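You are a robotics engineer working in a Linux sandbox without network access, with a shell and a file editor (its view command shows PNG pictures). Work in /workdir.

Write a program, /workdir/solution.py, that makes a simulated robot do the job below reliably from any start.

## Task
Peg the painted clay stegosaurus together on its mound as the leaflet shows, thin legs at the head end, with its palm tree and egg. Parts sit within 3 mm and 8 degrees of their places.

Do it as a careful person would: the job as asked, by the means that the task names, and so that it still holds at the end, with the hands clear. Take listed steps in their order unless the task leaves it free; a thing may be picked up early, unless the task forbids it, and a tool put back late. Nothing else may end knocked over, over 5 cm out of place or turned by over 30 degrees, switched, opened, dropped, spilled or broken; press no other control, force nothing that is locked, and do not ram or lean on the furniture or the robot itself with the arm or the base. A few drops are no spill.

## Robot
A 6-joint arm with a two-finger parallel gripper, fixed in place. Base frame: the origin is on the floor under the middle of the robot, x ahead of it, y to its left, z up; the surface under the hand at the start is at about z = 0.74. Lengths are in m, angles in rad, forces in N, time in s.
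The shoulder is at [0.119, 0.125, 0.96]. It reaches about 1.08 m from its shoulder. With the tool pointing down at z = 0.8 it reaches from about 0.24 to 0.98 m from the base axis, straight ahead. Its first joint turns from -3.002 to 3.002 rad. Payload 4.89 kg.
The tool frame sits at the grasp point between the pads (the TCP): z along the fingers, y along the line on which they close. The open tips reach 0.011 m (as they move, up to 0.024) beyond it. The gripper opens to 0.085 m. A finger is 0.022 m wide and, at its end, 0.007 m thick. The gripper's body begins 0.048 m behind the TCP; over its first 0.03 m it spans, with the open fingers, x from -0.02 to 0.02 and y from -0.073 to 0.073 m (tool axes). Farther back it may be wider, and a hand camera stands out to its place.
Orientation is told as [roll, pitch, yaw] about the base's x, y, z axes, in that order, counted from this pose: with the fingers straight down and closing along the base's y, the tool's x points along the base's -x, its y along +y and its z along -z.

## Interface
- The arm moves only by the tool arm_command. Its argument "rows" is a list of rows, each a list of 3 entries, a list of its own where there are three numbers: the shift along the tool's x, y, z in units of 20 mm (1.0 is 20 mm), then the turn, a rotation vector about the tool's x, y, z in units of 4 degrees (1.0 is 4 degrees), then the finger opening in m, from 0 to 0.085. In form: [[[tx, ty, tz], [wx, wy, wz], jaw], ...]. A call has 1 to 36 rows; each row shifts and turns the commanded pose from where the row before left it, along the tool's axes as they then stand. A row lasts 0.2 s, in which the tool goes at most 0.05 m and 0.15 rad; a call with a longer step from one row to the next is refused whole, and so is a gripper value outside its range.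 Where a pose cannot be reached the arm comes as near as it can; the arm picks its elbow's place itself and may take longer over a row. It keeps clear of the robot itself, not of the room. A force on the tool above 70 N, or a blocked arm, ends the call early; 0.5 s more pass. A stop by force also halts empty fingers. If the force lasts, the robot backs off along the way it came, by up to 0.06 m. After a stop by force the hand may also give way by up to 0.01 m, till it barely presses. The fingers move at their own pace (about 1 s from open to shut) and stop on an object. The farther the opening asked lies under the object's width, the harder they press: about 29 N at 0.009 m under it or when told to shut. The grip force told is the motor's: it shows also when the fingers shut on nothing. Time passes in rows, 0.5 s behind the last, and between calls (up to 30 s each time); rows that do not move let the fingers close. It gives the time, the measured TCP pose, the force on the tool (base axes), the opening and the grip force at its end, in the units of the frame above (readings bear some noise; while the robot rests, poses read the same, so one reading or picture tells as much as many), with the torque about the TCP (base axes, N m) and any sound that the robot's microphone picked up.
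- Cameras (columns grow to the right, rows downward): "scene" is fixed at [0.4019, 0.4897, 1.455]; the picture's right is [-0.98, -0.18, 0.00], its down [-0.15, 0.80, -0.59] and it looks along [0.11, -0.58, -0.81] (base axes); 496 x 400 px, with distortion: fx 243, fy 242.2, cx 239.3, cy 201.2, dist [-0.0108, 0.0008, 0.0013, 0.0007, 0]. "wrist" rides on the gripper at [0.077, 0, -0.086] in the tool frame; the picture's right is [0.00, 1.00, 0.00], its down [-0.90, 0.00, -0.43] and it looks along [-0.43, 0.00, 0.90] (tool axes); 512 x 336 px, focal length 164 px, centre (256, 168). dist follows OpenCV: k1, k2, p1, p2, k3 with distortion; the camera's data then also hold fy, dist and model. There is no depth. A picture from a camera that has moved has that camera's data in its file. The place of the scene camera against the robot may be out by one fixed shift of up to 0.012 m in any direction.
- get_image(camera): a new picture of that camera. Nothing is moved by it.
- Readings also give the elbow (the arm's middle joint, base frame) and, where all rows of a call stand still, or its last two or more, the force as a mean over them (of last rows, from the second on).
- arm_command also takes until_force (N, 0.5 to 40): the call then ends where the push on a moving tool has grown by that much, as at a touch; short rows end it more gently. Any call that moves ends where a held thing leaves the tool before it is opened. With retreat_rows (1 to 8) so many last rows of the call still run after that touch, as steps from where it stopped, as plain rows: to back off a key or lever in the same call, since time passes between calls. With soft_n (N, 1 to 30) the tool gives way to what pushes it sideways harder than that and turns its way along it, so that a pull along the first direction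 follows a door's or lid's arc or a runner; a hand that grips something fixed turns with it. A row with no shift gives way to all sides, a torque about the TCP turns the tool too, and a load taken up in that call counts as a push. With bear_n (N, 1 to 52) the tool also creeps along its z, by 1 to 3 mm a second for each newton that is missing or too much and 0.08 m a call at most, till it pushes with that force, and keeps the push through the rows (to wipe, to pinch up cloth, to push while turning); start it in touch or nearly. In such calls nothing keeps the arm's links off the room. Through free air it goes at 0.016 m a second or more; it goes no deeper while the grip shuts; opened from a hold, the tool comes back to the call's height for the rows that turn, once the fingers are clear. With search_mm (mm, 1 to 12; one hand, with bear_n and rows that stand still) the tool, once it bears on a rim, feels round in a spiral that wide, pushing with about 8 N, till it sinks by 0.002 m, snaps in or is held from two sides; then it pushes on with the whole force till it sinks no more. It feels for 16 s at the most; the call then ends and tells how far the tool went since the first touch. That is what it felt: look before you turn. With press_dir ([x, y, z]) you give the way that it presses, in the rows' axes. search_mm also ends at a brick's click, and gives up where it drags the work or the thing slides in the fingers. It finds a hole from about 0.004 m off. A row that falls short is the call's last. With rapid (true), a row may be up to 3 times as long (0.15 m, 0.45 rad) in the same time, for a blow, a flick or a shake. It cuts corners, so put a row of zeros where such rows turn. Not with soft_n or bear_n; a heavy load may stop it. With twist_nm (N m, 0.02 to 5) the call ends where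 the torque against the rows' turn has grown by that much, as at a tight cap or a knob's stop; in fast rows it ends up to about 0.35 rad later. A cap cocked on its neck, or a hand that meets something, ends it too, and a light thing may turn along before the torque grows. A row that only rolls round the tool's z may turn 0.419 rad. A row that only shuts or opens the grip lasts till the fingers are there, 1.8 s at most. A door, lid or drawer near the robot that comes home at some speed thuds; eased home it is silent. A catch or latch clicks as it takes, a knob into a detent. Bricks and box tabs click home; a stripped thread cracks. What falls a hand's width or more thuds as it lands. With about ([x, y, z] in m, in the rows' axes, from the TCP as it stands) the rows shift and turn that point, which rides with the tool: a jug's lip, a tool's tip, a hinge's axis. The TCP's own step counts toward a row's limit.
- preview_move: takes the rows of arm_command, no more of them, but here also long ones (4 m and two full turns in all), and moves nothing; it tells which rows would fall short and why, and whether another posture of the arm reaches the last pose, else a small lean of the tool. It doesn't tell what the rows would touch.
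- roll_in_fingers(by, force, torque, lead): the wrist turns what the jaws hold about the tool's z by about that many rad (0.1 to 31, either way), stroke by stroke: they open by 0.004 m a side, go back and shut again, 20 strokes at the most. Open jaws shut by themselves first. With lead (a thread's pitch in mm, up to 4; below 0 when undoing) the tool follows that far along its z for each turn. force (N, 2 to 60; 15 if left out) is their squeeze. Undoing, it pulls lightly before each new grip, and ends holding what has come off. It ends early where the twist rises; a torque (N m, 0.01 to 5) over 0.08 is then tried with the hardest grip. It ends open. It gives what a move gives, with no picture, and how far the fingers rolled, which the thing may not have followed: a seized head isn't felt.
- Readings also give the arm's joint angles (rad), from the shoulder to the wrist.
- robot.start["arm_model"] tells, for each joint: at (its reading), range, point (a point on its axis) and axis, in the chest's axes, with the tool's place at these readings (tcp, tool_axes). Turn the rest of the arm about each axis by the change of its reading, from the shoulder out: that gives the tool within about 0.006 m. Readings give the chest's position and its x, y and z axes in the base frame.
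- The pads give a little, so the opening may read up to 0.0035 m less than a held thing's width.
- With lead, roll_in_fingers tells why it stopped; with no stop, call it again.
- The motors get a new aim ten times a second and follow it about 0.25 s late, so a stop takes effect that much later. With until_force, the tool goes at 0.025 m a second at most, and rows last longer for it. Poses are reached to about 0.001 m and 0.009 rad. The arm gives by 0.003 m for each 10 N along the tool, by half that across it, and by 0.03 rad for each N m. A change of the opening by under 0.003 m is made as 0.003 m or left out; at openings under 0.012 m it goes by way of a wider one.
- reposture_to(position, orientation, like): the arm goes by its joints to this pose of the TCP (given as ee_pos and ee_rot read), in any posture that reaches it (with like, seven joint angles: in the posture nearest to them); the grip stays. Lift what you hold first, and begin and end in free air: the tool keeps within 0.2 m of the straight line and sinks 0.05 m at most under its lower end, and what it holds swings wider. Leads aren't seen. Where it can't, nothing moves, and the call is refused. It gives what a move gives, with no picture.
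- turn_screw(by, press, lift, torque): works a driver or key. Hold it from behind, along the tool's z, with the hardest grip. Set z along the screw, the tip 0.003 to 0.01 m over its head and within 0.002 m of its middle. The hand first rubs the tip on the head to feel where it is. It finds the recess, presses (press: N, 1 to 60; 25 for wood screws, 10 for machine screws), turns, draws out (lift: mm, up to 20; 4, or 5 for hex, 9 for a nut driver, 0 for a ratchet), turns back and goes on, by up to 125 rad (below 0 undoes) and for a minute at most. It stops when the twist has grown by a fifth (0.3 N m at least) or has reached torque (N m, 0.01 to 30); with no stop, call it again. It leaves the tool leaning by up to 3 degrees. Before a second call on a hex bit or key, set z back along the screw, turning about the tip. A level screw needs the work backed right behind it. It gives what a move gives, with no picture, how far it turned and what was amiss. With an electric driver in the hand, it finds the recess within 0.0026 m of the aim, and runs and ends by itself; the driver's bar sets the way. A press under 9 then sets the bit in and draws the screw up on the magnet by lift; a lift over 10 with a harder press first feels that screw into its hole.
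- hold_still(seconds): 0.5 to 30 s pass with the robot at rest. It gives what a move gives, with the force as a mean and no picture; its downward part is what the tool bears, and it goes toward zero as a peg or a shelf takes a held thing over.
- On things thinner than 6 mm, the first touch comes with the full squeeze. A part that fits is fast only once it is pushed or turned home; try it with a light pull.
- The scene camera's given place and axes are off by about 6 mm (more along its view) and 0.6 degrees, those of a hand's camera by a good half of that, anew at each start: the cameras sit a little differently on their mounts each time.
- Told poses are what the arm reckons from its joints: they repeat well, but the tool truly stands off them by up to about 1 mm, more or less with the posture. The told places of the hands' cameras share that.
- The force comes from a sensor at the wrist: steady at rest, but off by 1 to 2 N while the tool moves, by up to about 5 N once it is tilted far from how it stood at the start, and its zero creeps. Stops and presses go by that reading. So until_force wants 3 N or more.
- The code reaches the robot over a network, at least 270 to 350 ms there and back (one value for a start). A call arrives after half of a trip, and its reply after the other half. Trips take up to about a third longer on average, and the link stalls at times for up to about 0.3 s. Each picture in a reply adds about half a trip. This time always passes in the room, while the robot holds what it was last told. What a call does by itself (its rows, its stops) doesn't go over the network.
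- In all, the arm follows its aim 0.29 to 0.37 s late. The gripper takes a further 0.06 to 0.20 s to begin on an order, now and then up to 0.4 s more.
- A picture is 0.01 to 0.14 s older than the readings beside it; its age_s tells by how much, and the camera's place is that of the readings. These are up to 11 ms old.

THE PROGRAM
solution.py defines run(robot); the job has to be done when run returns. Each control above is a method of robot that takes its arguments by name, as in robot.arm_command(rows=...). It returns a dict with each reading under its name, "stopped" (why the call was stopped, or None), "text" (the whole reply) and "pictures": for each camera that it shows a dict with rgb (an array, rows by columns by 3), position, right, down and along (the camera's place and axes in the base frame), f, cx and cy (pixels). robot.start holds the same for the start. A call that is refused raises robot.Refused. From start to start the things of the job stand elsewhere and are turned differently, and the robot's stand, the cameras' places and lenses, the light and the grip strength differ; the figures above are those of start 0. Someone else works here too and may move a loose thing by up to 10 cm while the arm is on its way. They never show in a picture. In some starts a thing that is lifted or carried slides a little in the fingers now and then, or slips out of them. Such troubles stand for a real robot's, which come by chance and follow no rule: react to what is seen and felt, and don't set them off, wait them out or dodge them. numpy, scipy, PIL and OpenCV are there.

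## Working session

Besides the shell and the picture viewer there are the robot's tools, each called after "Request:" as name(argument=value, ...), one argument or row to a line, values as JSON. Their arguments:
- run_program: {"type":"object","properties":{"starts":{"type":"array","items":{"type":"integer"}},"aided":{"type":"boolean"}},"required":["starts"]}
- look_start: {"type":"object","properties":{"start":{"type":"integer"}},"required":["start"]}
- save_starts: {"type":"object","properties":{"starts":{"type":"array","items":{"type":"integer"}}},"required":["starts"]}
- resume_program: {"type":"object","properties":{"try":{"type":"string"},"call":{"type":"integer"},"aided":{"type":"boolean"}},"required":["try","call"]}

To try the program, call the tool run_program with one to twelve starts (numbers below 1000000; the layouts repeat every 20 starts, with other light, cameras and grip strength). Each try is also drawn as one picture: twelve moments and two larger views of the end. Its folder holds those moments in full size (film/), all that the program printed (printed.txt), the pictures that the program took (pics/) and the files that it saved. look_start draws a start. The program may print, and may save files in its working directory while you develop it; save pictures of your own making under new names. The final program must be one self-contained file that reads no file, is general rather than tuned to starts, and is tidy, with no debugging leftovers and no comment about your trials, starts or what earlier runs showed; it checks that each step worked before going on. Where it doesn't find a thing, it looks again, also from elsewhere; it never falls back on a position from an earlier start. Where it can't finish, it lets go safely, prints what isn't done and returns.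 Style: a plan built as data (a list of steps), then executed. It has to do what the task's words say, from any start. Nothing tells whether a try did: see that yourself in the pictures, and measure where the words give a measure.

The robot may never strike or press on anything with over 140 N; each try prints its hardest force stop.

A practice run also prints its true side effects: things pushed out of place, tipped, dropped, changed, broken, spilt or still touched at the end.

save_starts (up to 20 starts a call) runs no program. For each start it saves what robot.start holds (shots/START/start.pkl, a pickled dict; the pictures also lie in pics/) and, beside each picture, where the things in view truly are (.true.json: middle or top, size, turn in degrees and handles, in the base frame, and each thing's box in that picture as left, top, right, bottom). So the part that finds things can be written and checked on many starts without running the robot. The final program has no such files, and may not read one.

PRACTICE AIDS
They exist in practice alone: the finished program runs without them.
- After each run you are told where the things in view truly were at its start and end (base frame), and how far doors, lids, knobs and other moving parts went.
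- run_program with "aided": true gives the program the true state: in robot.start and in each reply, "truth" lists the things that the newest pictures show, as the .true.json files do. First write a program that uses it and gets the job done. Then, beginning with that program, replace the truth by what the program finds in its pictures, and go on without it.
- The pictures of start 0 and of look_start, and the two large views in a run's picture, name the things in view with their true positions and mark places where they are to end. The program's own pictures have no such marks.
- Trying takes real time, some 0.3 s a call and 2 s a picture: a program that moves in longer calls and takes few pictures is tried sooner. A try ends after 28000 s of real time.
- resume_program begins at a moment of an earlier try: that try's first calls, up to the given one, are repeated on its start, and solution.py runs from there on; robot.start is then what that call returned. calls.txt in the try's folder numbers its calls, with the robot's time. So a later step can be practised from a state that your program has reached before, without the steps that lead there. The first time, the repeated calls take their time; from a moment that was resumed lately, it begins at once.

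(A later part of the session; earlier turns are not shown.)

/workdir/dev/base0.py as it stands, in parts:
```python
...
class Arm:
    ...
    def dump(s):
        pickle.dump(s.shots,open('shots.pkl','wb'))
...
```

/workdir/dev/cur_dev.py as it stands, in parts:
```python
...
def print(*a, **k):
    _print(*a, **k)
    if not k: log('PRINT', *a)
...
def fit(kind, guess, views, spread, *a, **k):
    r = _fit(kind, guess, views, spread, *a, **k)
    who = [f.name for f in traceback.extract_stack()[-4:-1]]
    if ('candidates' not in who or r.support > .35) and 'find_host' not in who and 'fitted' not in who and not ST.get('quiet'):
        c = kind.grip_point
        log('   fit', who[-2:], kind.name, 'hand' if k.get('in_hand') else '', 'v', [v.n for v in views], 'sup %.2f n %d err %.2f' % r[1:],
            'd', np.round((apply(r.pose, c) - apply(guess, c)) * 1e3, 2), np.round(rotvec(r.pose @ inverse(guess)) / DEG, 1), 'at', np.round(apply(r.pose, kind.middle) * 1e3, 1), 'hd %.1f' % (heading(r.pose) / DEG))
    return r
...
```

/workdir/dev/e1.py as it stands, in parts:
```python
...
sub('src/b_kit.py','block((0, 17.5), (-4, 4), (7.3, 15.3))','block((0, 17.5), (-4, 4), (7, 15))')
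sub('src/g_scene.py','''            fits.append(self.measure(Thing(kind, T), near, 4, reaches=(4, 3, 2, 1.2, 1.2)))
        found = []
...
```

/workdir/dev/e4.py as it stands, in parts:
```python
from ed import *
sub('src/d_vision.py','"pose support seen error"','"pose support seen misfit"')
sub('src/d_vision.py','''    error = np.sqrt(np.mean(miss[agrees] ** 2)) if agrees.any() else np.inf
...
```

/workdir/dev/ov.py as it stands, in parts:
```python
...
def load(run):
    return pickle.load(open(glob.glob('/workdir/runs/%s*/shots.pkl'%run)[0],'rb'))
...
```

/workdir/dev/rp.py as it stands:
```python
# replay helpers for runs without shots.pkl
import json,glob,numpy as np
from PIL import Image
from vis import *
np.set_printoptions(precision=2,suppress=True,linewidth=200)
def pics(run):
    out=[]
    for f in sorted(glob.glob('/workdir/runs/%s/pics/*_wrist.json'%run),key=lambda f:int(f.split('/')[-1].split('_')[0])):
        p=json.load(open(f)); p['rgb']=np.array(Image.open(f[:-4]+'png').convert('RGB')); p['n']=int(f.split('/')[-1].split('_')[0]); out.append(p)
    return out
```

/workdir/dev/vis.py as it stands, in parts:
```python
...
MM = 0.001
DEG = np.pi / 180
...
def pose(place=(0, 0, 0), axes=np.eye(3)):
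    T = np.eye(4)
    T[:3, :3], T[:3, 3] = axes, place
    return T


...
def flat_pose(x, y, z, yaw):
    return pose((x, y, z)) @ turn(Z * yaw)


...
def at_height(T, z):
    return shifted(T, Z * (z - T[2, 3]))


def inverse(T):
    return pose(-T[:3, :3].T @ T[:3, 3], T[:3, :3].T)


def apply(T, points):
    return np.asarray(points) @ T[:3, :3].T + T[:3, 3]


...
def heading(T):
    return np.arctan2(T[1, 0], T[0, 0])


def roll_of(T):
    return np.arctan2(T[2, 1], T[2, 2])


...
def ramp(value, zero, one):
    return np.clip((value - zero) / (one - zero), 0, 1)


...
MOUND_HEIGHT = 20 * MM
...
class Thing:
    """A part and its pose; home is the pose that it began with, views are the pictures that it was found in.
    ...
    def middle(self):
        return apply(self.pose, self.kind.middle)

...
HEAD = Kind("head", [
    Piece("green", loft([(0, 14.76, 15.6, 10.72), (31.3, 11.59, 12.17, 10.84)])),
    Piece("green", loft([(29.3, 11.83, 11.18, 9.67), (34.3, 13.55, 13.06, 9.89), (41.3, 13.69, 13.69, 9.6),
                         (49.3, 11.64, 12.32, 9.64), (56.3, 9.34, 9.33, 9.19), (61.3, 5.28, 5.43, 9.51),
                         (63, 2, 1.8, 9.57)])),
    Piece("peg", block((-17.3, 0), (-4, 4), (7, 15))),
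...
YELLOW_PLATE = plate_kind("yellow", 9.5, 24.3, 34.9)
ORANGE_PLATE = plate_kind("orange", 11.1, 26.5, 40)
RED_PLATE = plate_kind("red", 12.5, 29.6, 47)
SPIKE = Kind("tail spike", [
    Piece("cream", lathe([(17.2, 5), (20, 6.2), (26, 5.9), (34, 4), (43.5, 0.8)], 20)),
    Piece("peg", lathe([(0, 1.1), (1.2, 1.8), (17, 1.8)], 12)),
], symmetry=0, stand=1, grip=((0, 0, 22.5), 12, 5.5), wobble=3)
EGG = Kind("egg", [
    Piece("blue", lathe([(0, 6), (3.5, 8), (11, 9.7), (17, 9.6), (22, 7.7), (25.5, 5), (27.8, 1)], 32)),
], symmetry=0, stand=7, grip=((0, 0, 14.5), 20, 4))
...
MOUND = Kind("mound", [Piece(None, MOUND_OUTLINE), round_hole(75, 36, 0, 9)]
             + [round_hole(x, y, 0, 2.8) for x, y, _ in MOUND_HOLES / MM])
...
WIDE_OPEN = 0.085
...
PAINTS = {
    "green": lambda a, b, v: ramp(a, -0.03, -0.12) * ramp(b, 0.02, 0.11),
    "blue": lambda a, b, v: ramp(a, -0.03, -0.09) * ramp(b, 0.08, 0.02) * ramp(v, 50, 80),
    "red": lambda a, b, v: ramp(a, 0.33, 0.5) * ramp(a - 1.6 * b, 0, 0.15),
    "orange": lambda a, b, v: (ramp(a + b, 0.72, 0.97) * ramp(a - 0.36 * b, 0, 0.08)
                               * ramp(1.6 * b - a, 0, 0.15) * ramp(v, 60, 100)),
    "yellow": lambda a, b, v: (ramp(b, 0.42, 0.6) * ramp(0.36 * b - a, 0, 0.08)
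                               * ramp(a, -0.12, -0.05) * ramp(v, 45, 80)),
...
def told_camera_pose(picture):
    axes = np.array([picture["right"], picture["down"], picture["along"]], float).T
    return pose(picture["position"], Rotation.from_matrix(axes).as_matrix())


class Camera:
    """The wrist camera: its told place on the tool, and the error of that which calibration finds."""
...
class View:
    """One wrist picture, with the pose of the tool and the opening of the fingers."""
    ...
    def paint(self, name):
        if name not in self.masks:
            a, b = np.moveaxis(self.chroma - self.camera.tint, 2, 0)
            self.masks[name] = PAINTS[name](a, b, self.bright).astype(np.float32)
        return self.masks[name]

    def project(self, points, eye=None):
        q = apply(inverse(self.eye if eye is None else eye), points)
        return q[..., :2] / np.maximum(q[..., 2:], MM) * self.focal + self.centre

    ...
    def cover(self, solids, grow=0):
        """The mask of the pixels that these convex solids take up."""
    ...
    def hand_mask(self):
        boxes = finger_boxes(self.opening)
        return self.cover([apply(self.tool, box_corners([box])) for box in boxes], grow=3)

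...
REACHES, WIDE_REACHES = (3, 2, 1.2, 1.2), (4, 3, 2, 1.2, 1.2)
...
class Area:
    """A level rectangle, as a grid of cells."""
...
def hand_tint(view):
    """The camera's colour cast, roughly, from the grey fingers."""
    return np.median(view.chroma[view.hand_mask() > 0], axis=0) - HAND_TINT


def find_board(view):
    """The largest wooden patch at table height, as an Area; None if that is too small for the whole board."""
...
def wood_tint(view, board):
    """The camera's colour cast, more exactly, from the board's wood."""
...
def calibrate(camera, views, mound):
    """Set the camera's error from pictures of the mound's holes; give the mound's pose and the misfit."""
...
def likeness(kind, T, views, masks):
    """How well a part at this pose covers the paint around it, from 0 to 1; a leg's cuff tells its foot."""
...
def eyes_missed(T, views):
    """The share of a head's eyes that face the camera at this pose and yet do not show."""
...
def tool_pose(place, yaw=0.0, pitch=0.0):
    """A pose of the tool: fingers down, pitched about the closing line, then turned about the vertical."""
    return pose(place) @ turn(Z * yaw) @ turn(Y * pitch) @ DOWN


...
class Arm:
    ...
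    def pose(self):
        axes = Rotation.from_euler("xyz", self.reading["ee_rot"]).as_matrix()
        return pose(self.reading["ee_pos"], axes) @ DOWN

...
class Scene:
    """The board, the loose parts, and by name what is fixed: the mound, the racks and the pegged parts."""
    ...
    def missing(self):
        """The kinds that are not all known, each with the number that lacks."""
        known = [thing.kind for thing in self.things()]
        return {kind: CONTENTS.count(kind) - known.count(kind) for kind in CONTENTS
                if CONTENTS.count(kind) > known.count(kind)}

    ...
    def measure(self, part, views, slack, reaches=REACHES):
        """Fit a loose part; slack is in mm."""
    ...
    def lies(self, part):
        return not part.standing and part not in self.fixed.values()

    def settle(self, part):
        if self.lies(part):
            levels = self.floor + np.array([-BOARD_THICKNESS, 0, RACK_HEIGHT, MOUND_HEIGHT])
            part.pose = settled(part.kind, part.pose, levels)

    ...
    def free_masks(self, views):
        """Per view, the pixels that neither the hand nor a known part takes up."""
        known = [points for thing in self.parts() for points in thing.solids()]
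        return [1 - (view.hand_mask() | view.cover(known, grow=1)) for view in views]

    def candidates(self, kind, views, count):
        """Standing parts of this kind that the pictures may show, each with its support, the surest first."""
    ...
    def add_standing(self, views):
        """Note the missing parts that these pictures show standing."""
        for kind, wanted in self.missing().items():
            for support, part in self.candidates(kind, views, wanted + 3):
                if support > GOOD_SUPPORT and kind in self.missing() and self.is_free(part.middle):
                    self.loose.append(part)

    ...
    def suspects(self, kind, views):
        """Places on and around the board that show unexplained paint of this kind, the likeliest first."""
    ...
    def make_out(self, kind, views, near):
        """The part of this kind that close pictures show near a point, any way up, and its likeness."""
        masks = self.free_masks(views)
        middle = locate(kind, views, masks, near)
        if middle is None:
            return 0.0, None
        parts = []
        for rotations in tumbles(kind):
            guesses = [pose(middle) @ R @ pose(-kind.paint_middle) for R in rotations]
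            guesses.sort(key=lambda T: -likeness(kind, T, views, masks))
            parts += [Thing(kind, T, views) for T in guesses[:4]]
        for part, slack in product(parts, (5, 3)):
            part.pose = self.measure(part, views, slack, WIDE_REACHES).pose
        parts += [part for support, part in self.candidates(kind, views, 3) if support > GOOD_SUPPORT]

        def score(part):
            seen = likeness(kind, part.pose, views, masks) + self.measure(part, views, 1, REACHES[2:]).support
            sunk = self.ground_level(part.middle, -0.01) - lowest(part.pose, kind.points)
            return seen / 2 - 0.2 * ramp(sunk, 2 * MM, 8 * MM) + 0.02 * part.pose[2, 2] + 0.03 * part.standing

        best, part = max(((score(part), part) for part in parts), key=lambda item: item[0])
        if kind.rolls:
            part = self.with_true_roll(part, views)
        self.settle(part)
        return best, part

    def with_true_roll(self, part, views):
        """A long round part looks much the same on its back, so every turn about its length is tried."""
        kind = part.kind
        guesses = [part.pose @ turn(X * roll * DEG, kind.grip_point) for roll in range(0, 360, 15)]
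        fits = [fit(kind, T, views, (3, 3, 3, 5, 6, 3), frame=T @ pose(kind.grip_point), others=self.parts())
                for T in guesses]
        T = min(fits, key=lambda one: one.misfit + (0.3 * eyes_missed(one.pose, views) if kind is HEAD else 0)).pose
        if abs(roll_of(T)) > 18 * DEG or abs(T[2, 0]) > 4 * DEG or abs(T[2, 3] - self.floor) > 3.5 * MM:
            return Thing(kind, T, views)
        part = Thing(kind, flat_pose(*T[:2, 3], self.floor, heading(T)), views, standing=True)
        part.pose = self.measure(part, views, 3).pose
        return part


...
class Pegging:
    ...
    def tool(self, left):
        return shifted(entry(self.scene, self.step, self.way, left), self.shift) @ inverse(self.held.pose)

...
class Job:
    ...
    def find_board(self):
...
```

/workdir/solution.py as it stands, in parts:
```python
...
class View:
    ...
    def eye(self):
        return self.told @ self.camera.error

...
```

View /workdir/v/slip435.png

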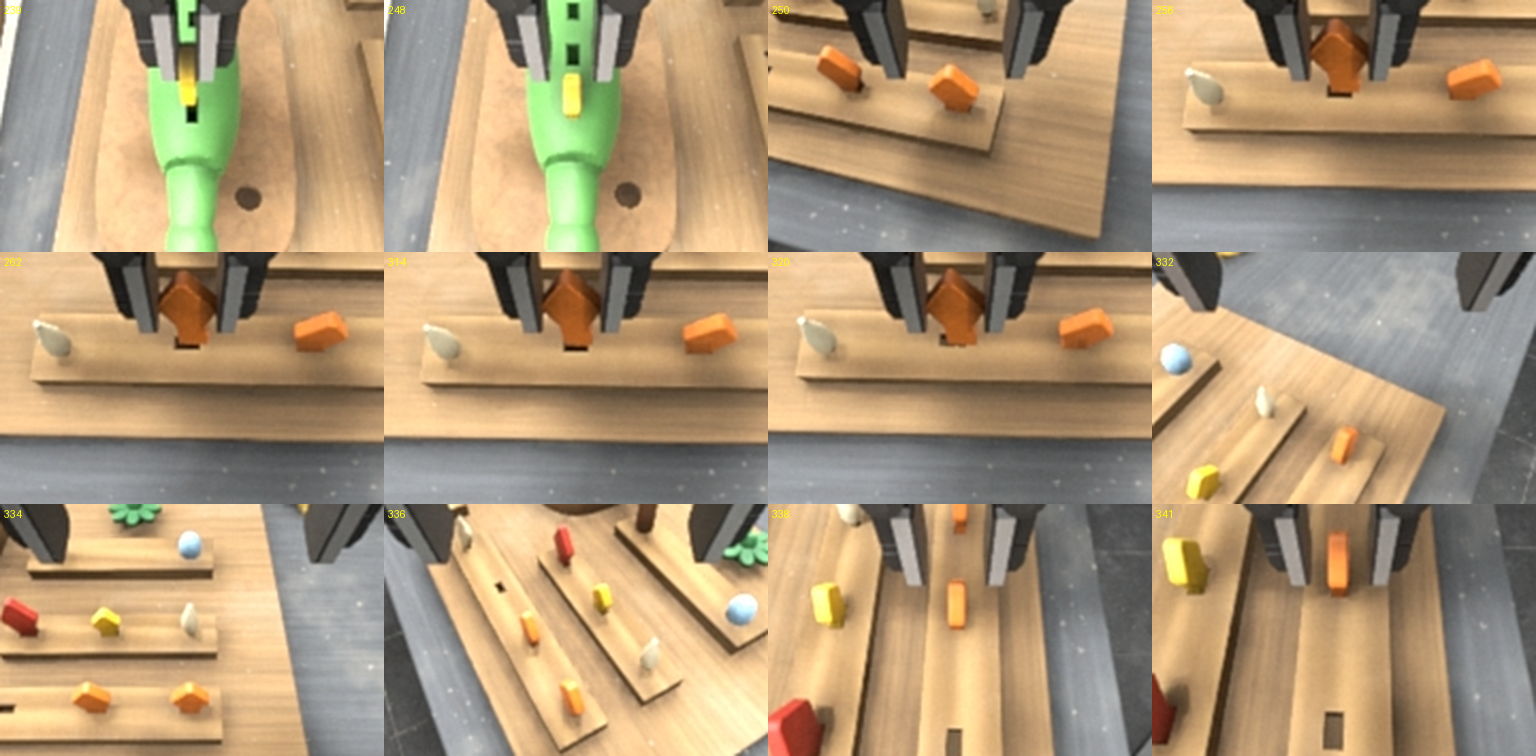

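```bash
cd /workdir/dev && cat > t43.py <<'E'
import sys
from rp import *
import vis
run=sys.argv[1]
P=pics(run); P=P[1:] if P[0]['n']==0 else P
told=told_camera_pose(P[0])
mount=inverse(tool_pose((0,0,0)))@pose((0,0,0),told[:3,:3]); mount[:3,3]=(.077,0,-.086)
cam=Camera(mount)
v=View(P[0],cam,WIDE_OPEN); cam.tint=hand_tint(v); b=find_board(v); cam.tint=wood_tint(v,b)
V=[View(p,cam,WIDE_OPEN) for p in P[1:23]]
for w,p in zip(V,P[1:]): w.n=p['n']
T,e=calibrate(cam,V[5:11]+V[:5],flat_pose(.738,.12,.772,np.pi/2))
print('tint',cam.tint,'cal',e,'mean',V[0].rgb.mean())
sc=Scene(b); b.frame[2,3]=T[2,3]-MOUND_HEIGHT; sc.fixed={'mound':Thing(MOUND,T)}
_c=Scene.candidates
def cand(self,kind,views,count):
    r=_c(self,kind,views,count)
    if 'plate' in kind.name or kind is SPIKE: print(' ',kind.name,[(round(s,2),np.round(p.middle[:2]*1e3).tolist(),round(heading(p.pose)/DEG),[w.n for w in p.views]) for s,p in r])
    return r
Scene.candidates=cand
sc.add_standing(V[:11]); print('missing',[k.name for k in sc.missing()])
print([(w.n,np.round(w.tool[:3,3]*1e3).tolist()) for w in V[11:]])
import pickle; pickle.dump((run,),open('/tmp/x.pkl','wb'))
if __name__=='__main__':
    for kind in sc.missing():
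        print(kind.name,'suspects',np.round(np.array(sc.suspects(kind,V[11:16]))*1e3))
E
python t43.py 040_start435
```

```text
tint [-0.01  0.01] cal 0.0667820188720043 mean 146.56917
  red plate [(np.float64(0.92), [643.0, -65.0], 88, [7, 5, 10]), (np.float64(0.76), [643.0, -61.0], 89, [7, 5, 10]), (np.float64(0.65), [643.0, -72.0], 88, [7, 5, 10])]
  orange plate [(np.float64(0.59), [583.0, -125.0], 91, [5, 7, 10]), (np.float64(0.54), [584.0, -186.0], 90, [5, 7, 10]), (np.float64(0.43), [585.0, -121.0], 91, [5, 7, 10])]
  yellow plate [(np.float64(0.89), [584.0, -65.0], 91, [7, 5, 10]), (np.float64(0.68), [644.0, -125.0], 89, [5, 7, 10]), (np.float64(0.46), [582.0, -186.0], 77, [5, 7, 10]), (np.float64(0.22), [643.0, -107.0], 91, [5, 7, 10]), (np.float64(0.1), [840.0, -263.0], -4, [5, 7, 23])]
  tail spike [(np.float64(0.89), [579.0, -5.0], 0, [7, 10, 5]), (np.float64(0.8), [644.0, -186.0], 0, [5, 7, 10]), (np.float64(0.47), [732.0, -182.0], 0, [5, 7, 10]), (np.float64(0.3), [806.0, 408.0], 0, [15, 12, 23]), (np.float64(0.28), [596.0, 398.0], 0, [15, 12, 10])]
missing ['egg', 'orange plate']
[(33, [720.0, -182.0, 943.0]), (35, [720.0, -34.0, 943.0]), (38, [720.0, 115.0, 943.0]), (40, [720.0, 264.0, 943.0]), (43, [720.0, 413.0, 943.0]), (46, [736.0, -198.0, 866.0]), (48, [740.0, -191.0, 866.0]), (51, [736.0, -185.0, 867.0]), (54, [586.0, -198.0, 866.0]), (56, [590.0, -191.0, 866.0]), (59, [586.0, -185.0, 866.0])]
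egg suspects [[ 732. -189.  762.]]
orange plate suspects [[ 582. -189.  762.]]
```

```bash
cd /workdir/dev && cat > t44.py <<'E'
exec(open('t43.py').read().split("import pickle; pickle")[0].replace("if 'plate' in kind.name or kind is SPIKE","if len(views)==3"))
def show(kind,views,near):
    masks=sc.free_masks(views)
    s,p=sc.make_out(kind,views,near)
    print(kind.name,'best %.2f'%s,'standing',p.standing,np.round(p.middle*1e3),'up',p.pose[:3,2],'lik %.2f'%likeness(kind,p.pose,views,masks),'sup %.2f'%sc.measure(p,views,1,REACHES[2:]).support)
    for sup,q in _c(sc,kind,views,3):
        print('   standing',np.round(q.middle*1e3),'sup %.2f'%sup,'lik %.2f'%likeness(kind,q.pose,views,masks),'sup2 %.2f'%sc.measure(q,views,1,REACHES[2:]).support)
    return p
sc.loose.append(show(EGG,V[16:19],np.array([.732,-.189,.762])))
show(ORANGE_PLATE,V[19:22],np.array([.582,-.189,.762]))
from PIL import Image
rows=[]
for w in (V[0],V[1],V[19],V[20],V[21]):
    u,v_=w.project(np.array([.583,-.185,.780])).astype(int); r=24
    a=w.rgb[v_-r:v_+r,u-r:u+r]
    rows.append(np.vstack([a]+[np.dstack([w.paint(n)[v_-r:v_+r,u-r:u+r]*255]*3) for n in('orange','yellow')]))
    print(w.n,[w.rgb[v_+d,u].astype(int).tolist() for d in (-4,-2,0,2,4)])
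Image.fromarray(np.hstack(rows).astype(np.uint8)).resize((240*5,144*5),0).save('../v/o435.png')
E
python t44.py 040_start435 | tail -16; grep -n "fallen.pkl" *.py | head
```

```text
tint [-0.01  0.01] cal 0.0667820188720043 mean 146.56917
missing ['egg', 'orange plate']
[(33, [720.0, -182.0, 943.0]), (35, [720.0, -34.0, 943.0]), (38, [720.0, 115.0, 943.0]), (40, [720.0, 264.0, 943.0]), (43, [720.0, 413.0, 943.0]), (46, [736.0, -198.0, 866.0]), (48, [740.0, -191.0, 866.0]), (51, [736.0, -185.0, 867.0]), (54, [586.0, -198.0, 866.0]), (56, [590.0, -191.0, 866.0]), (59, [586.0, -185.0, 866.0])]
  egg [(np.float64(0.91), [729.0, -185.0], 0, [46, 48, 51])]
egg best 0.84 standing True [ 729. -185.  773.] up [-0.  0.  1.] lik 0.65 sup 0.92
   standing [ 729. -185.  773.] sup 0.91 lik 0.65 sup2 0.92
  orange plate [(np.float64(0.53), [581.0, -186.0], 110, [54, 56, 59]), (np.float64(0.36), [582.0, -188.0], 94, [59, 56, 54])]
orange plate best 0.65 standing False [ 582. -187.  773.] up [-0.21  0.13  0.97] lik 0.63 sup 0.63
   standing [ 581. -186.  774.] sup 0.53 lik 0.55 sup2 0.55
   standing [ 582. -188.  774.] sup 0.36 lik 0.53 sup2 0.56
5 [[255, 216, 121], [255, 217, 116], [255, 216, 114], [248, 159, 67], [255, 147, 65]]
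7 [[248, 185, 100], [255, 206, 98], [255, 212, 105], [254, 187, 89], [251, 163, 80]]
54 [[176, 93, 38], [180, 97, 35], [218, 137, 61], [246, 173, 89], [255, 207, 116]]
56 [[166, 86, 34], [183, 98, 40], [191, 98, 36], [201, 105, 35], [236, 157, 73]]
59 [[210, 116, 48], [243, 145, 63], [253, 158, 65], [255, 168, 69], [253, 173, 73]]
t18.py:19:mont(ims,10,1,'/workdir/v/a.png'); pickle.dump({r:[(p.kind.name,p.pose) for p in sc.loose if not p.standing or p.views] for r,sc in OUT.items()},open('fallen.pkl','wb'))
t19.py:3:Fa=pickle.load(open('fallen.pkl','rb')); ims=[]
t25.py:3:F=pickle.load(open('fallen.pkl','rb'))
```

View /workdir/v/o435.png

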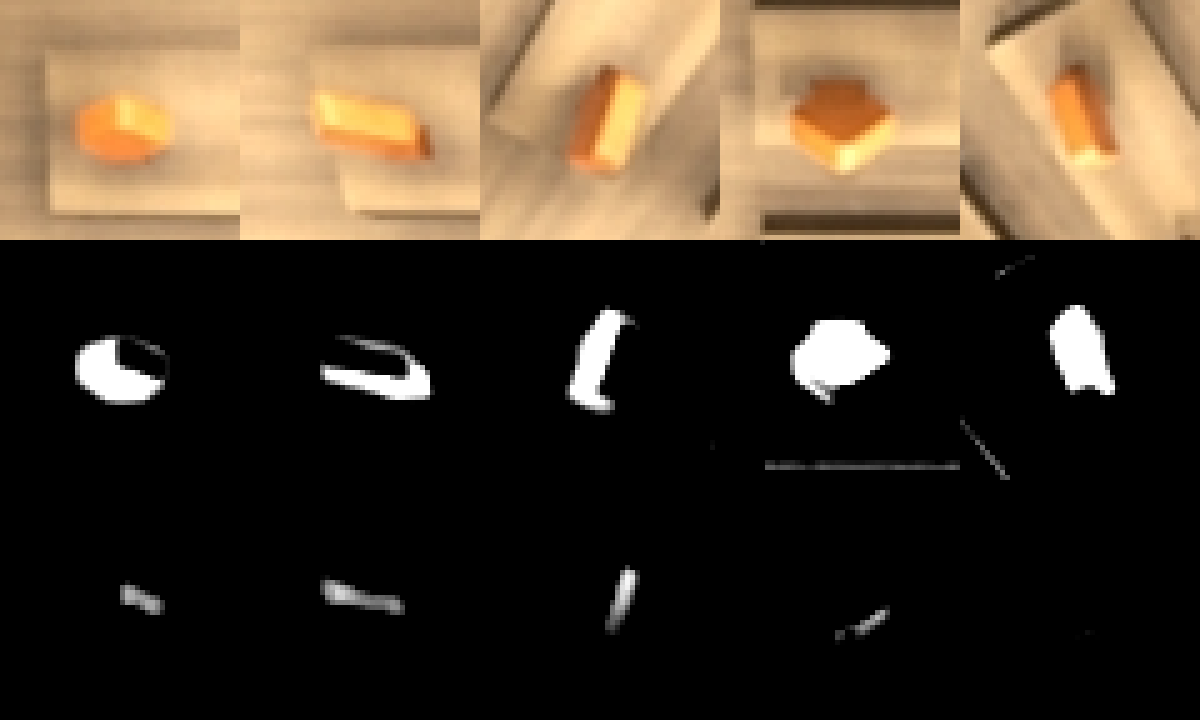

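```bash
cd /workdir && cd dev && cat > t45.py <<'E'
# survey sets of all runs: calibrated camera + first 11 views (cached)
import sys,pickle,os
from rp import *
import vis
def first(run,count=13):
    out=[]
    for f in sorted(glob.glob('/workdir/runs/%s/pics/*_wrist.json'%run),key=lambda f:int(f.split('/')[-1].split('_')[0]))[:count]:
        p=json.load(open(f)); p['rgb']=np.array(Image.open(f[:-4]+'png').convert('RGB')); p['n']=int(f.split('/')[-1].split('_')[0]); out.append(p)
    return out[1:] if out and out[0]['n']==0 else out
if __name__=='__main__':
    D={}
    for d in sorted(glob.glob('/workdir/runs/0[1-4]*')):
        run=d.split('/')[-1]; start=run.split('start')[-1]
        if int(run[:3])<12 or int(run[:3]) in(35,36,37) or start in D: continue
        try:
            P=first(run); told=told_camera_pose(P[0])
            mount=inverse(tool_pose((0,0,0)))@pose((0,0,0),told[:3,:3]); mount[:3,3]=(.077,0,-.086)
            cam=Camera(mount); v=View(P[0],cam,WIDE_OPEN); cam.tint=hand_tint(v); b=find_board(v); cam.tint=wood_tint(v,b)
            V=[View(p,cam,WIDE_OPEN) for p in P[1:12]]
            T,e=calibrate(cam,V,flat_pose(.738,.12,.772,np.pi/2))
            if e<.2 and len(V)==11: D[start]=dict(run=run,P=P[1:12],mount=mount,error=cam.error,tint=cam.tint,T=T,board=(b.frame,b.half_size))
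        except Exception as x: print(run,repr(x)[:60])
    print(len(D)); pickle.dump(D,open('surveys2.pkl','wb'))
E
python t45.py && cat > t46.py <<'E'
import pickle
from rp import *
D=pickle.load(open('surveys2.pkl','rb'))
PL=[(YELLOW_PLATE,.583,-.065),(YELLOW_PLATE,.643,-.125),(ORANGE_PLATE,.583,-.185),(ORANGE_PLATE,.583,-.125),(RED_PLATE,.643,-.065)]
px={k:[] for k in('yellow','orange','red','wood')}
for s,d in D.items():
    cam=Camera(d['mount']); cam.error=d['error']; cam.tint=d['tint']
    for p in sorted(d['P'][:5],key=lambda p:p['position'][1])[:2]:
        v=View(p,cam,WIDE_OPEN); abv=np.dstack([v.chroma-cam.tint,v.bright,np.full(v.bright.shape,int(s))]); hand=v.hand_mask()
        for k,x,y in PL:
            pts=apply(flat_pose(x,y,.754,np.pi/2),k.pieces[0].points); c=v.cover([pts])
            px[k.paint].append(abv[(cv2.erode(c,np.ones((3,3)))>0)&(hand==0)])
            px['wood'].append(abv[(v.cover([pts],7)>v.cover([pts],3))&(hand==0)])
px={k:np.vstack(a) for k,a in px.items()}; pickle.dump(px,open('px.pkl','wb'))
import matplotlib; matplotlib.use('Agg'); import matplotlib.pyplot as plt
f,ax=plt.subplots(1,4,figsize=(16,4.5))
for a,(lo,hi) in zip(ax,((100,225),(225,245),(245,255),(255,270))):
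    for k,c in(('wood','gray'),('yellow','y'),('orange','darkorange'),('red','r')):
        q=px[k][(px[k][:,2]>=lo)&(px[k][:,2]<hi)]; q=q[::max(1,len(q)//2500)]; a.plot(q[:,0],q[:,1],'.',ms=2,c=c,alpha=.5)
    a.plot([0,.5],[0,.5/.36],'k',lw=.5); a.plot([0,.85],[.85,0],'k',lw=.5); a.set_xlim(-.2,1.1); a.set_ylim(0,1.4); a.set_title('v %d-%d'%(lo,hi)); a.grid()
plt.tight_layout(); plt.savefig('../v/px.png',dpi=90)
E
python t46.py
```

```text
99Traceback (most recent call last):
  File "/workdir/dev/t46.py", line 15, in <module>
    import matplotlib; matplotlib.use('Agg'); import matplotlib.pyplot as plt
    ^^^^^^^^^^^^^^^^^
ModuleNotFoundError: No module named 'matplotlib'
```

```bash
cd /workdir/dev && cat > t47.py <<'E'
import pickle,cv2,numpy as np
px=pickle.load(open('px.pkl','rb')); tiles=[]
P=lambda a,b:(int((a+.2)*300),int(419-b*300))
for lo,hi in((100,225),(225,245),(245,256),(256,270)):
    im=np.full((420,390,3),255,np.uint8)
    for g in np.arange(0,1.41,.2): cv2.line(im,P(-.2,g),P(1.1,g),(225,)*3); cv2.line(im,P(g,0),P(g,1.4),(225,)*3); cv2.putText(im,'%.1f'%g,P(-.2,g),0,.35,(0,0,0)); cv2.putText(im,'%.1f'%g,P(g,0.01),0,.35,(0,0,0))
    for k,c in(('wood',(130,130,130)),('yellow',(0,170,0)),('orange',(0,130,255)),('red',(200,0,200))):
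        q=px[k][(px[k][:,2]>=lo)&(px[k][:,2]<hi)]; n=len(q); q=q[::max(1,n//2500)]
        for a,b,*_ in q: cv2.circle(im,P(a,b),0,c,1)
        print(lo,k,n,end='; ')
    cv2.line(im,P(0.04,0),P(.54,.5/.36),(0,0,0)); cv2.line(im,P(0,.85),P(.85,0),(0,0,0)); cv2.putText(im,'v %d-%d'%(lo,hi),(150,15),0,.5,(0,0,0)); tiles.append(im)
cv2.imwrite('../v/px.png',np.hstack(tiles))
E
python t47.py
```

```text
100 wood 375550; 100 yellow 13478; 100 orange 24071; 100 red 12697; 225 wood 10437; 225 yellow 8116; 225 orange 14733; 225 red 2199; 245 wood 1568; 245 yellow 5939; 245 orange 10318; 245 red 775; 256 wood 777; 256 yellow 6652; 256 orange 11250; 256 red 239; 
```

View /workdir/v/px.png

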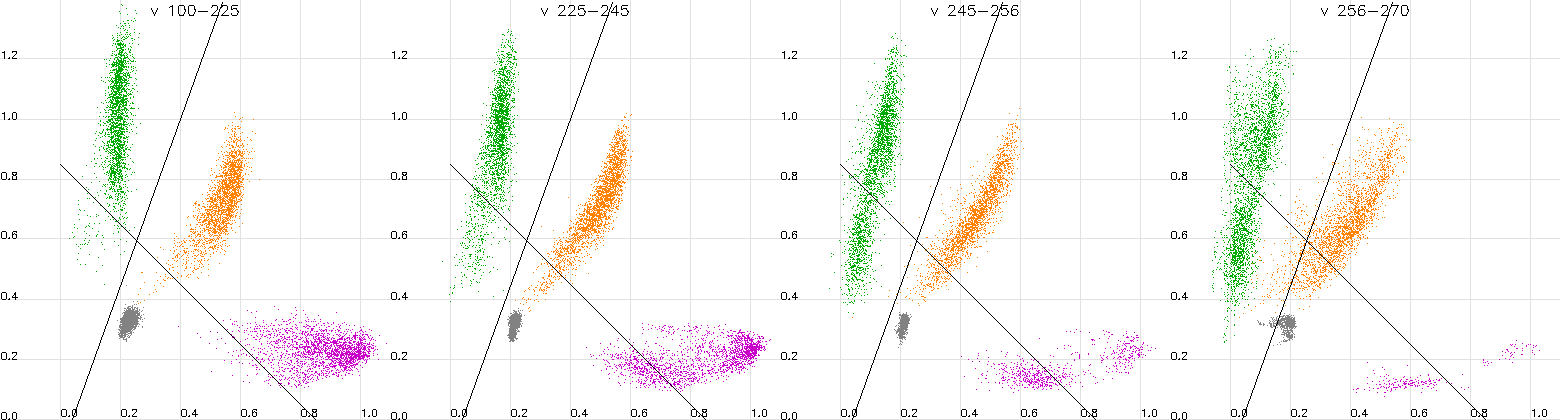

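```bash
cd /workdir && cp dev/vis.py dev/vis_old.py && python - <<'E'
import sys; sys.path.insert(0,'dev')
def rep(path,old,new):
    s=open(path).read(); assert s.count(old)==1,(path,old); open(path,'w').write(s.replace(old,new))
rep('src/d_vision.py','''    "orange": lambda a, b, v: (ramp(a + b, 0.72, 0.97) * ramp(a - 0.36 * b, 0, 0.08)
                               * ramp(1.6 * b - a, 0, 0.15) * ramp(v, 60, 100)),
''','''    "amber": lambda a, b, v: ramp(a + b, 0.72, 0.97) * ramp(a - 0.36 * b, 0, 0.08) * ramp(v, 60, 100),
    "lit amber": lambda a, b, v: ramp(b, 0.39, 0.48) * ramp(a - 0.2 * b, 0, 0.05) * ramp(v, 235, 250),
    "orange": lambda a, b, v: (np.maximum(PAINTS["amber"](a, b, v), PAINTS["lit amber"](a, b, v))
                               * ramp(1.6 * b - a, 0, 0.15)),
''')
rep('src/g_scene.py','''            part = self.with_true_roll(part, views)
        self.settle(part)
        return best, part

    def with_true_roll(self, part, views):
''','''            part.pose, part.standing = self.true_roll(part, views), False
        if not part.standing:
            self.stand_or_settle(part, views)
        return best, part

    def stand_or_settle(self, part, views):
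        """A part that is about upright, with its foot at the height of a standing one, stands; any other lies."""
        kind, T, foot = part.kind, part.pose, self.floor + part.kind.stand
        if abs(roll_of(T)) < 18 * DEG and abs(T[2, 0]) < (4 if kind.rolls else 18) * DEG and abs(T[2, 3] - foot) < 3.5 * MM:
            upright = flat_pose(*part.middle, heading(T)) @ pose(-kind.middle)
            part.pose, part.standing = at_height(upright, foot), True
            part.pose = self.measure(part, views, 3).pose
        self.settle(part)

    def true_roll(self, part, views):
''')
rep('src/g_scene.py','''        T = min(fits, key=lambda one: one.misfit + (0.3 * eyes_missed(one.pose, views) if kind is HEAD else 0)).pose
        if abs(roll_of(T)) > 18 * DEG or abs(T[2, 0]) > 4 * DEG or abs(T[2, 3] - self.floor) > 3.5 * MM:
            return Thing(kind, T, views)
        part = Thing(kind, flat_pose(*T[:2, 3], self.floor, heading(T)), views, standing=True)
        part.pose = self.measure(part, views, 3).pose
        return part
''','''        return min(fits, key=lambda one: one.misfit + (0.3 * eyes_missed(one.pose, views) if kind is HEAD else 0)).pose
''')
rep('src/g_scene.py','''        if abs(roll_of(T)) < 18 * DEG and abs(T[2, 0]) < (4 if kind.rolls else 18) * DEG and abs(T[2, 3] - foot) < 3.5 * MM:
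''','''        level = abs(roll_of(T)) < 18 * DEG and abs(T[2, 0]) < (4 if kind.rolls else 18) * DEG
        if level and abs(T[2, 3] - foot) < 3.5 * MM:
''')
E
bash dev/lib.sh && cd dev && python t44.py 040_start435 2>&1 | grep -E "missing|best|standing" ; cat > t48.py <<'E'
import pickle,sys,importlib,numpy as np
m=importlib.import_module(sys.argv[1]); globals().update(vars(m))
D=pickle.load(open('surveys2.pkl','rb')); R={}
TR={'orange plate':[(.583,-.185),(.583,-.125)],'yellow plate':[(.583,-.065),(.643,-.125)],'red plate':[(.643,-.065)]}
for s,d in D.items():
    cam=Camera(d['mount']); cam.error=d['error']; cam.tint=d['tint']
    V=[View(p,cam,WIDE_OPEN) for p in d['P']]
    b=Area(d['board'][0].copy(),d['board'][1]); b.frame[2,3]=d['T'][2,3]-MOUND_HEIGHT
    sc=Scene(b); sc.fixed={'mound':Thing(MOUND,d['T'])}
    sup={}; _c=Scene.candidates
    def cand(kind,views,count):
        r=_c(sc,kind,views,count); sup[kind.name]=[(a,p.middle[:2].copy(),heading(p.pose)) for a,p in r]; return r
    sc.candidates=cand
    sc.add_standing(V)
    R[s]=dict(sup=sup,missing=[k.name for k in sc.missing()],loose=[(p.kind.name,p.middle,heading(p.pose)) for p in sc.loose])
pickle.dump(R,open('/tmp/%s.res'%sys.argv[1],'wb'))
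E
export OMP_NUM_THREADS=1 OPENBLAS_NUM_THREADS=1; (timeout 1700 python t48.py vis_old > /tmp/o.txt 2>&1 &) ; timeout 1700 python t48.py vis; sleep 20; cat /tmp/o.txt; ls -la /tmp/*.res
```

```text
missing ['egg']
egg best 0.84 standing True [ 729. -185.  773.] up [-0.  0.  1.] lik 0.65 sup 0.92
   standing [ 729. -185.  773.] sup 0.91 lik 0.65 sup2 0.92
    print(kind.name,'best %.2f'%s,'standing',p.standing,np.round(p.middle*1e3),'up',p.pose[:3,2],'lik %.2f'%likeness(kind,p.pose,views,masks),'sup %.2f'%sc.measure(p,views,1,REACHES[2:]).support)
AttributeError: 'NoneType' object has no attribute 'standing'
Still running in the background as job /tmp/bash_jobs.1000/a115a7fb36af (pid 11973).
```

```bash
cd /workdir/dev && ls -la /tmp/*.res && cat > t49.py <<'E'
import pickle,numpy as np,collections
TR={'orange plate':[(.583,-.185),(.583,-.125)],'yellow plate':[(.583,-.065),(.643,-.125)],'red plate':[(.643,-.065)],'egg':[(.728,-.185)],'tail spike':[(.643,-.185),(.578,-.005)],'palm trunk':[(.728,-.065)],'palm crown':[(.793,-.13)],'head':[(.588,.378)],'tail':[(.678,.363)],'body':[(.773,.365)],'thin leg':[(.578,.225),(.578,.125)],'thick leg':[(.578,.075),(.578,.175)]}
for n in('vis_old','vis'):
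    R=pickle.load(open('/tmp/%s.res'%n,'rb')); print(n,'missing',{k:[s for s,r in R.items() if k in r['missing']] for k in TR if any(k in r['missing'] for r in R.values())})
    print('  wrong',[(s,k,np.round(m[:2]*1e3).tolist()) for s,r in R.items() for k,m,h in r['loose'] if min(np.linalg.norm(m[:2]-t) for t in TR[k])>.003 or ('plate' in k and abs((np.degrees(h))%180-90)>8)])
    for k in('orange plate','yellow plate'):
        v=[min(max([a for a,m,h in r['sup'][k] if np.linalg.norm(m-t)<.003],default=0) for t in TR[k]) for r in R.values()]
        f=[max([a for a,m,h in r['sup'][k] if min(np.linalg.norm(m-t) for t in TR[k])>.012],default=0) for r in R.values()]
        print('  ',k,'true support pct 0/5/25/50',np.percentile(v,[0,5,25,50]).round(2),'false max',np.round(max(f),2))
E
python t49.py
```

```text
-rw-r--r-- 1 agent agent 579152 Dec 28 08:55 /tmp/vis.res
-rw-r--r-- 1 agent agent 578906 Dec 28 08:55 /tmp/vis_old.res
vis_old missing {'orange plate': ['435'], 'egg': ['65', '435']}
  wrong [('47', 'thin leg', [534.0, -254.0])]
   orange plate true support pct 0/5/25/50 [0.54 0.79 0.87 0.9 ] false max 0.43
   yellow plate true support pct 0/5/25/50 [0.6  0.72 0.85 0.89] false max 0.65
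vis missing {'egg': ['65', '435']}
  wrong [('47', 'thin leg', [534.0, -254.0])]
   orange plate true support pct 0/5/25/50 [0.77 0.89 0.92 0.94] false max 0.4
   yellow plate true support pct 0/5/25/50 [0.6  0.72 0.85 0.89] false max 0.65
```

```bash
cd /workdir && cd dev && cat > t50.py <<'E'
import pickle
from rp import *
R=pickle.load(open('/tmp/vis.res','rb')); D=pickle.load(open('surveys2.pkl','rb')); d=D['47']
print(d['run'],d['tint'],d['board'][0][:3,3],d['board'][1])
for k in('thin leg','thick leg'): print(k,[(round(float(a),2),np.round(m*1e3).tolist()) for a,m,h in R['47']['sup'][k]])
TR={'thin leg':[(.578,.225),(.578,.125)],'thick leg':[(.578,.075),(.578,.175)]}
for k in TR:
    f=[(round(float(a),2),s,np.round(m*1e3).tolist()) for s,r in R.items() for a,m,h in r['sup'][k] if a>.4 and not any(np.linalg.norm(m-q[:2])<.03 for n,q,_ in r['loose'] if q[1]>-.24)]
    print(k,'false',sorted(f)[::-1][:6],'true min',np.percentile([min(max([a for a,m,h in r['sup'][k] if np.linalg.norm(m-t)<.003],default=0) for t in TR[k]) for r in R.values()],[0,2,10,50]).round(2))
cam=Camera(d['mount']); cam.error=d['error']; cam.tint=d['tint']
V=sorted([View(p,cam,WIDE_OPEN) for p in d['P'][:5]],key=lambda v:v.eye[1,3])
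v=V[0]; im=v.rgb.astype(np.uint8).copy(); cv2.circle(im,tuple(v.project(np.array([.534,-.254,.785])).astype(int).tolist()),14,(255,0,0),1)
Image.fromarray(np.hstack([im,np.dstack([v.paint('green')*255]*3).astype(np.uint8)])).save('../v/a.png')
E
python t50.py; grep -n "thin leg" ../runs/023_start47/log.txt | head -8 | cut -c1-170
```

```text
023_start47 [-0.04 -0.02] [0.69 0.12 0.75] [0.15 0.38]
thin leg [(0.91, [534.0, -254.0]), (0.86, [578.0, 225.0]), (0.7, [578.0, 125.0]), (0.7, [536.0, -251.0])]
thick leg [(0.89, [580.0, 75.0]), (0.74, [577.0, 175.0]), (0.69, [537.0, -256.0]), (0.38, [576.0, 228.0]), (0.23, [574.0, 123.0])]
thin leg false [(0.91, '47', [534.0, -254.0]), (0.78, '410', [529.0, -260.0]), (0.73, '25', [530.0, 479.0]), (0.7, '47', [578.0, 125.0]), (0.7, '47', [536.0, -251.0]), (0.7, '19', [532.0, -259.0])] true min [0.7  0.93 0.95 0.96]
thick leg false [(0.79, '33', [528.0, -259.0]), (0.69, '47', [537.0, -256.0]), (0.57, '19', [534.0, -258.0]), (0.5, '416', [531.0, -270.0]), (0.5, '410', [531.0, -258.0]), (0.46, '64', [538.0, -257.0])] true min [0.74 0.91 0.94 0.96]
35:   fit ['candidates', 'measure'] thin leg  v [4, 3, 5] sup 0.95 n 172 err 0.21 d [-0.33 -0.51 -0.11] [0. 0. 0.] at [577.6 221.4 781.9] hd 0.0
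36:   fit ['candidates', 'measure'] thin leg  v [3, 4, 2] sup 0.93 n 172 err 0.22 d [-0.15  0.07  0.  ] [ 0.  0. -0.] at [577.7 121.4 782. ] hd -0.0
86:   fit ['candidates', 'measure'] thin leg  v [6, 11, 10] sup 0.70 n 254 err 0.78 d [0.37 0.21 0.12] [ 0. -0.  0.] at [578.3 124.6 782.2] hd 0.0
87:   fit ['candidates', 'measure'] thin leg  v [10, 4, 3] sup 0.86 n 148 err 0.35 d [0.15 0.43 0.23] [ 0.  0. -0.] at [578.1 225.3 782.3] hd -0.0
109:   fit ['remeasure', 'measure'] thin leg  v [12] sup 0.89 n 54 err 0.26 d [-0.26  0.7  -0.02] [-0. -0. -0.] at [578.  125.3 782.1] hd 0.0
110:   fit ['remeasure', 'measure'] thin leg  v [6, 11, 10, 12] sup 0.73 n 309 err 0.72 d [-0.05  0.1   0.03] [ 0. -0.  0.] at [578.2 124.7 782.2] hd 0.0
113:   fit ['remeasure', 'measure'] thin leg  v [13] sup 0.97 n 76 err 0.19 d [-0.46  0.85  0.  ] [0. 0. 0.] at [577.8 125.5 782.2] hd 0.0
114:   fit ['remeasure', 'measure'] thin leg  v [6, 11, 10, 12, 13] sup 0.78 n 384 err 0.71 d [-0.31  0.37 -0.11] [-0. -0.  0.] at [577.9 125.1 782.1] hd 0.0
```

View /workdir/v/a.png

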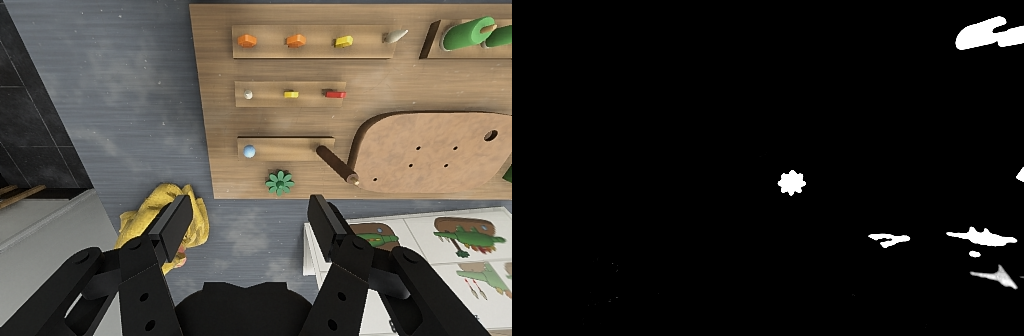

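```bash
cd /workdir/dev && cat > t51.py <<'E'
import pickle
from rp import *
D=pickle.load(open('surveys2.pkl','rb')); ims=[]
for s in('47','410','25','19','33'):
    d=D[s]; cam=Camera(d['mount']); cam.error=d['error']; cam.tint=d['tint']
    V=[View(p,cam,WIDE_OPEN) for p in d['P']]
    b=Area(d['board'][0].copy(),d['board'][1]); b.frame[2,3]=d['T'][2,3]-MOUND_HEIGHT
    sc=Scene(b); sc.fixed={'mound':Thing(MOUND,d['T'])}
    def cand(kind,views,count):
        r=Scene.candidates(sc,kind,views,count)
        for a,p in r:
            if 'leg' in kind.name and a>.55 and abs(p.middle[0]-.578)>.02:
                f=[sc.measure(p,[v],1,REACHES[2:]) for v in p.views]
                print(s,kind.name,round(a,2),np.round(p.middle*1e3),'views',[V.index(v) for v in p.views],[(round(x.support,2),x.seen) for x in f])
                v=p.views[0]; im=v.rgb.astype(np.uint8).copy(); cv2.circle(im,tuple(v.project(p.middle).astype(int).tolist()),14,(255,0,0),1); ims.append(im)
        return r
    sc.candidates=cand; sc.add_standing(V)
    print('  true views',[(p.kind.name[:6],len(p.views)) for p in sc.loose if len(p.views)<3])
Image.fromarray(np.hstack([ims[0],ims[-1]])).save('../v/a.png')
E
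python t51.py
```

```text
47 thick leg 0.69 [ 537. -256.  782.] views [9] [(np.float64(0.69), 23)]
47 thin leg 0.91 [ 534. -254.  782.] views [9] [(np.float64(0.91), 20)]
47 thin leg 0.7 [ 536. -251.  782.] views [9] [(np.float64(0.9), 20)]
  true views [('thin l', 1)]
410 thin leg 0.78 [ 529. -260.  782.] views [9] [(np.float64(0.78), 14)]
410 thin leg 0.67 [ 531. -257.  782.] views [9] [(np.float64(0.78), 14)]
  true views []
25 thin leg 0.73 [530. 479. 782.] views [6] [(np.float64(0.73), 11)]
  true views []
19 thick leg 0.57 [ 534. -258.  781.] views [9] [(np.float64(0.57), 18)]
19 thin leg 0.7 [ 532. -259.  781.] views [9] [(np.float64(0.64), 15)]
  true views []
33 thick leg 0.79 [ 528. -259.  782.] views [9] [(np.float64(0.79), 19)]
  true views []
```

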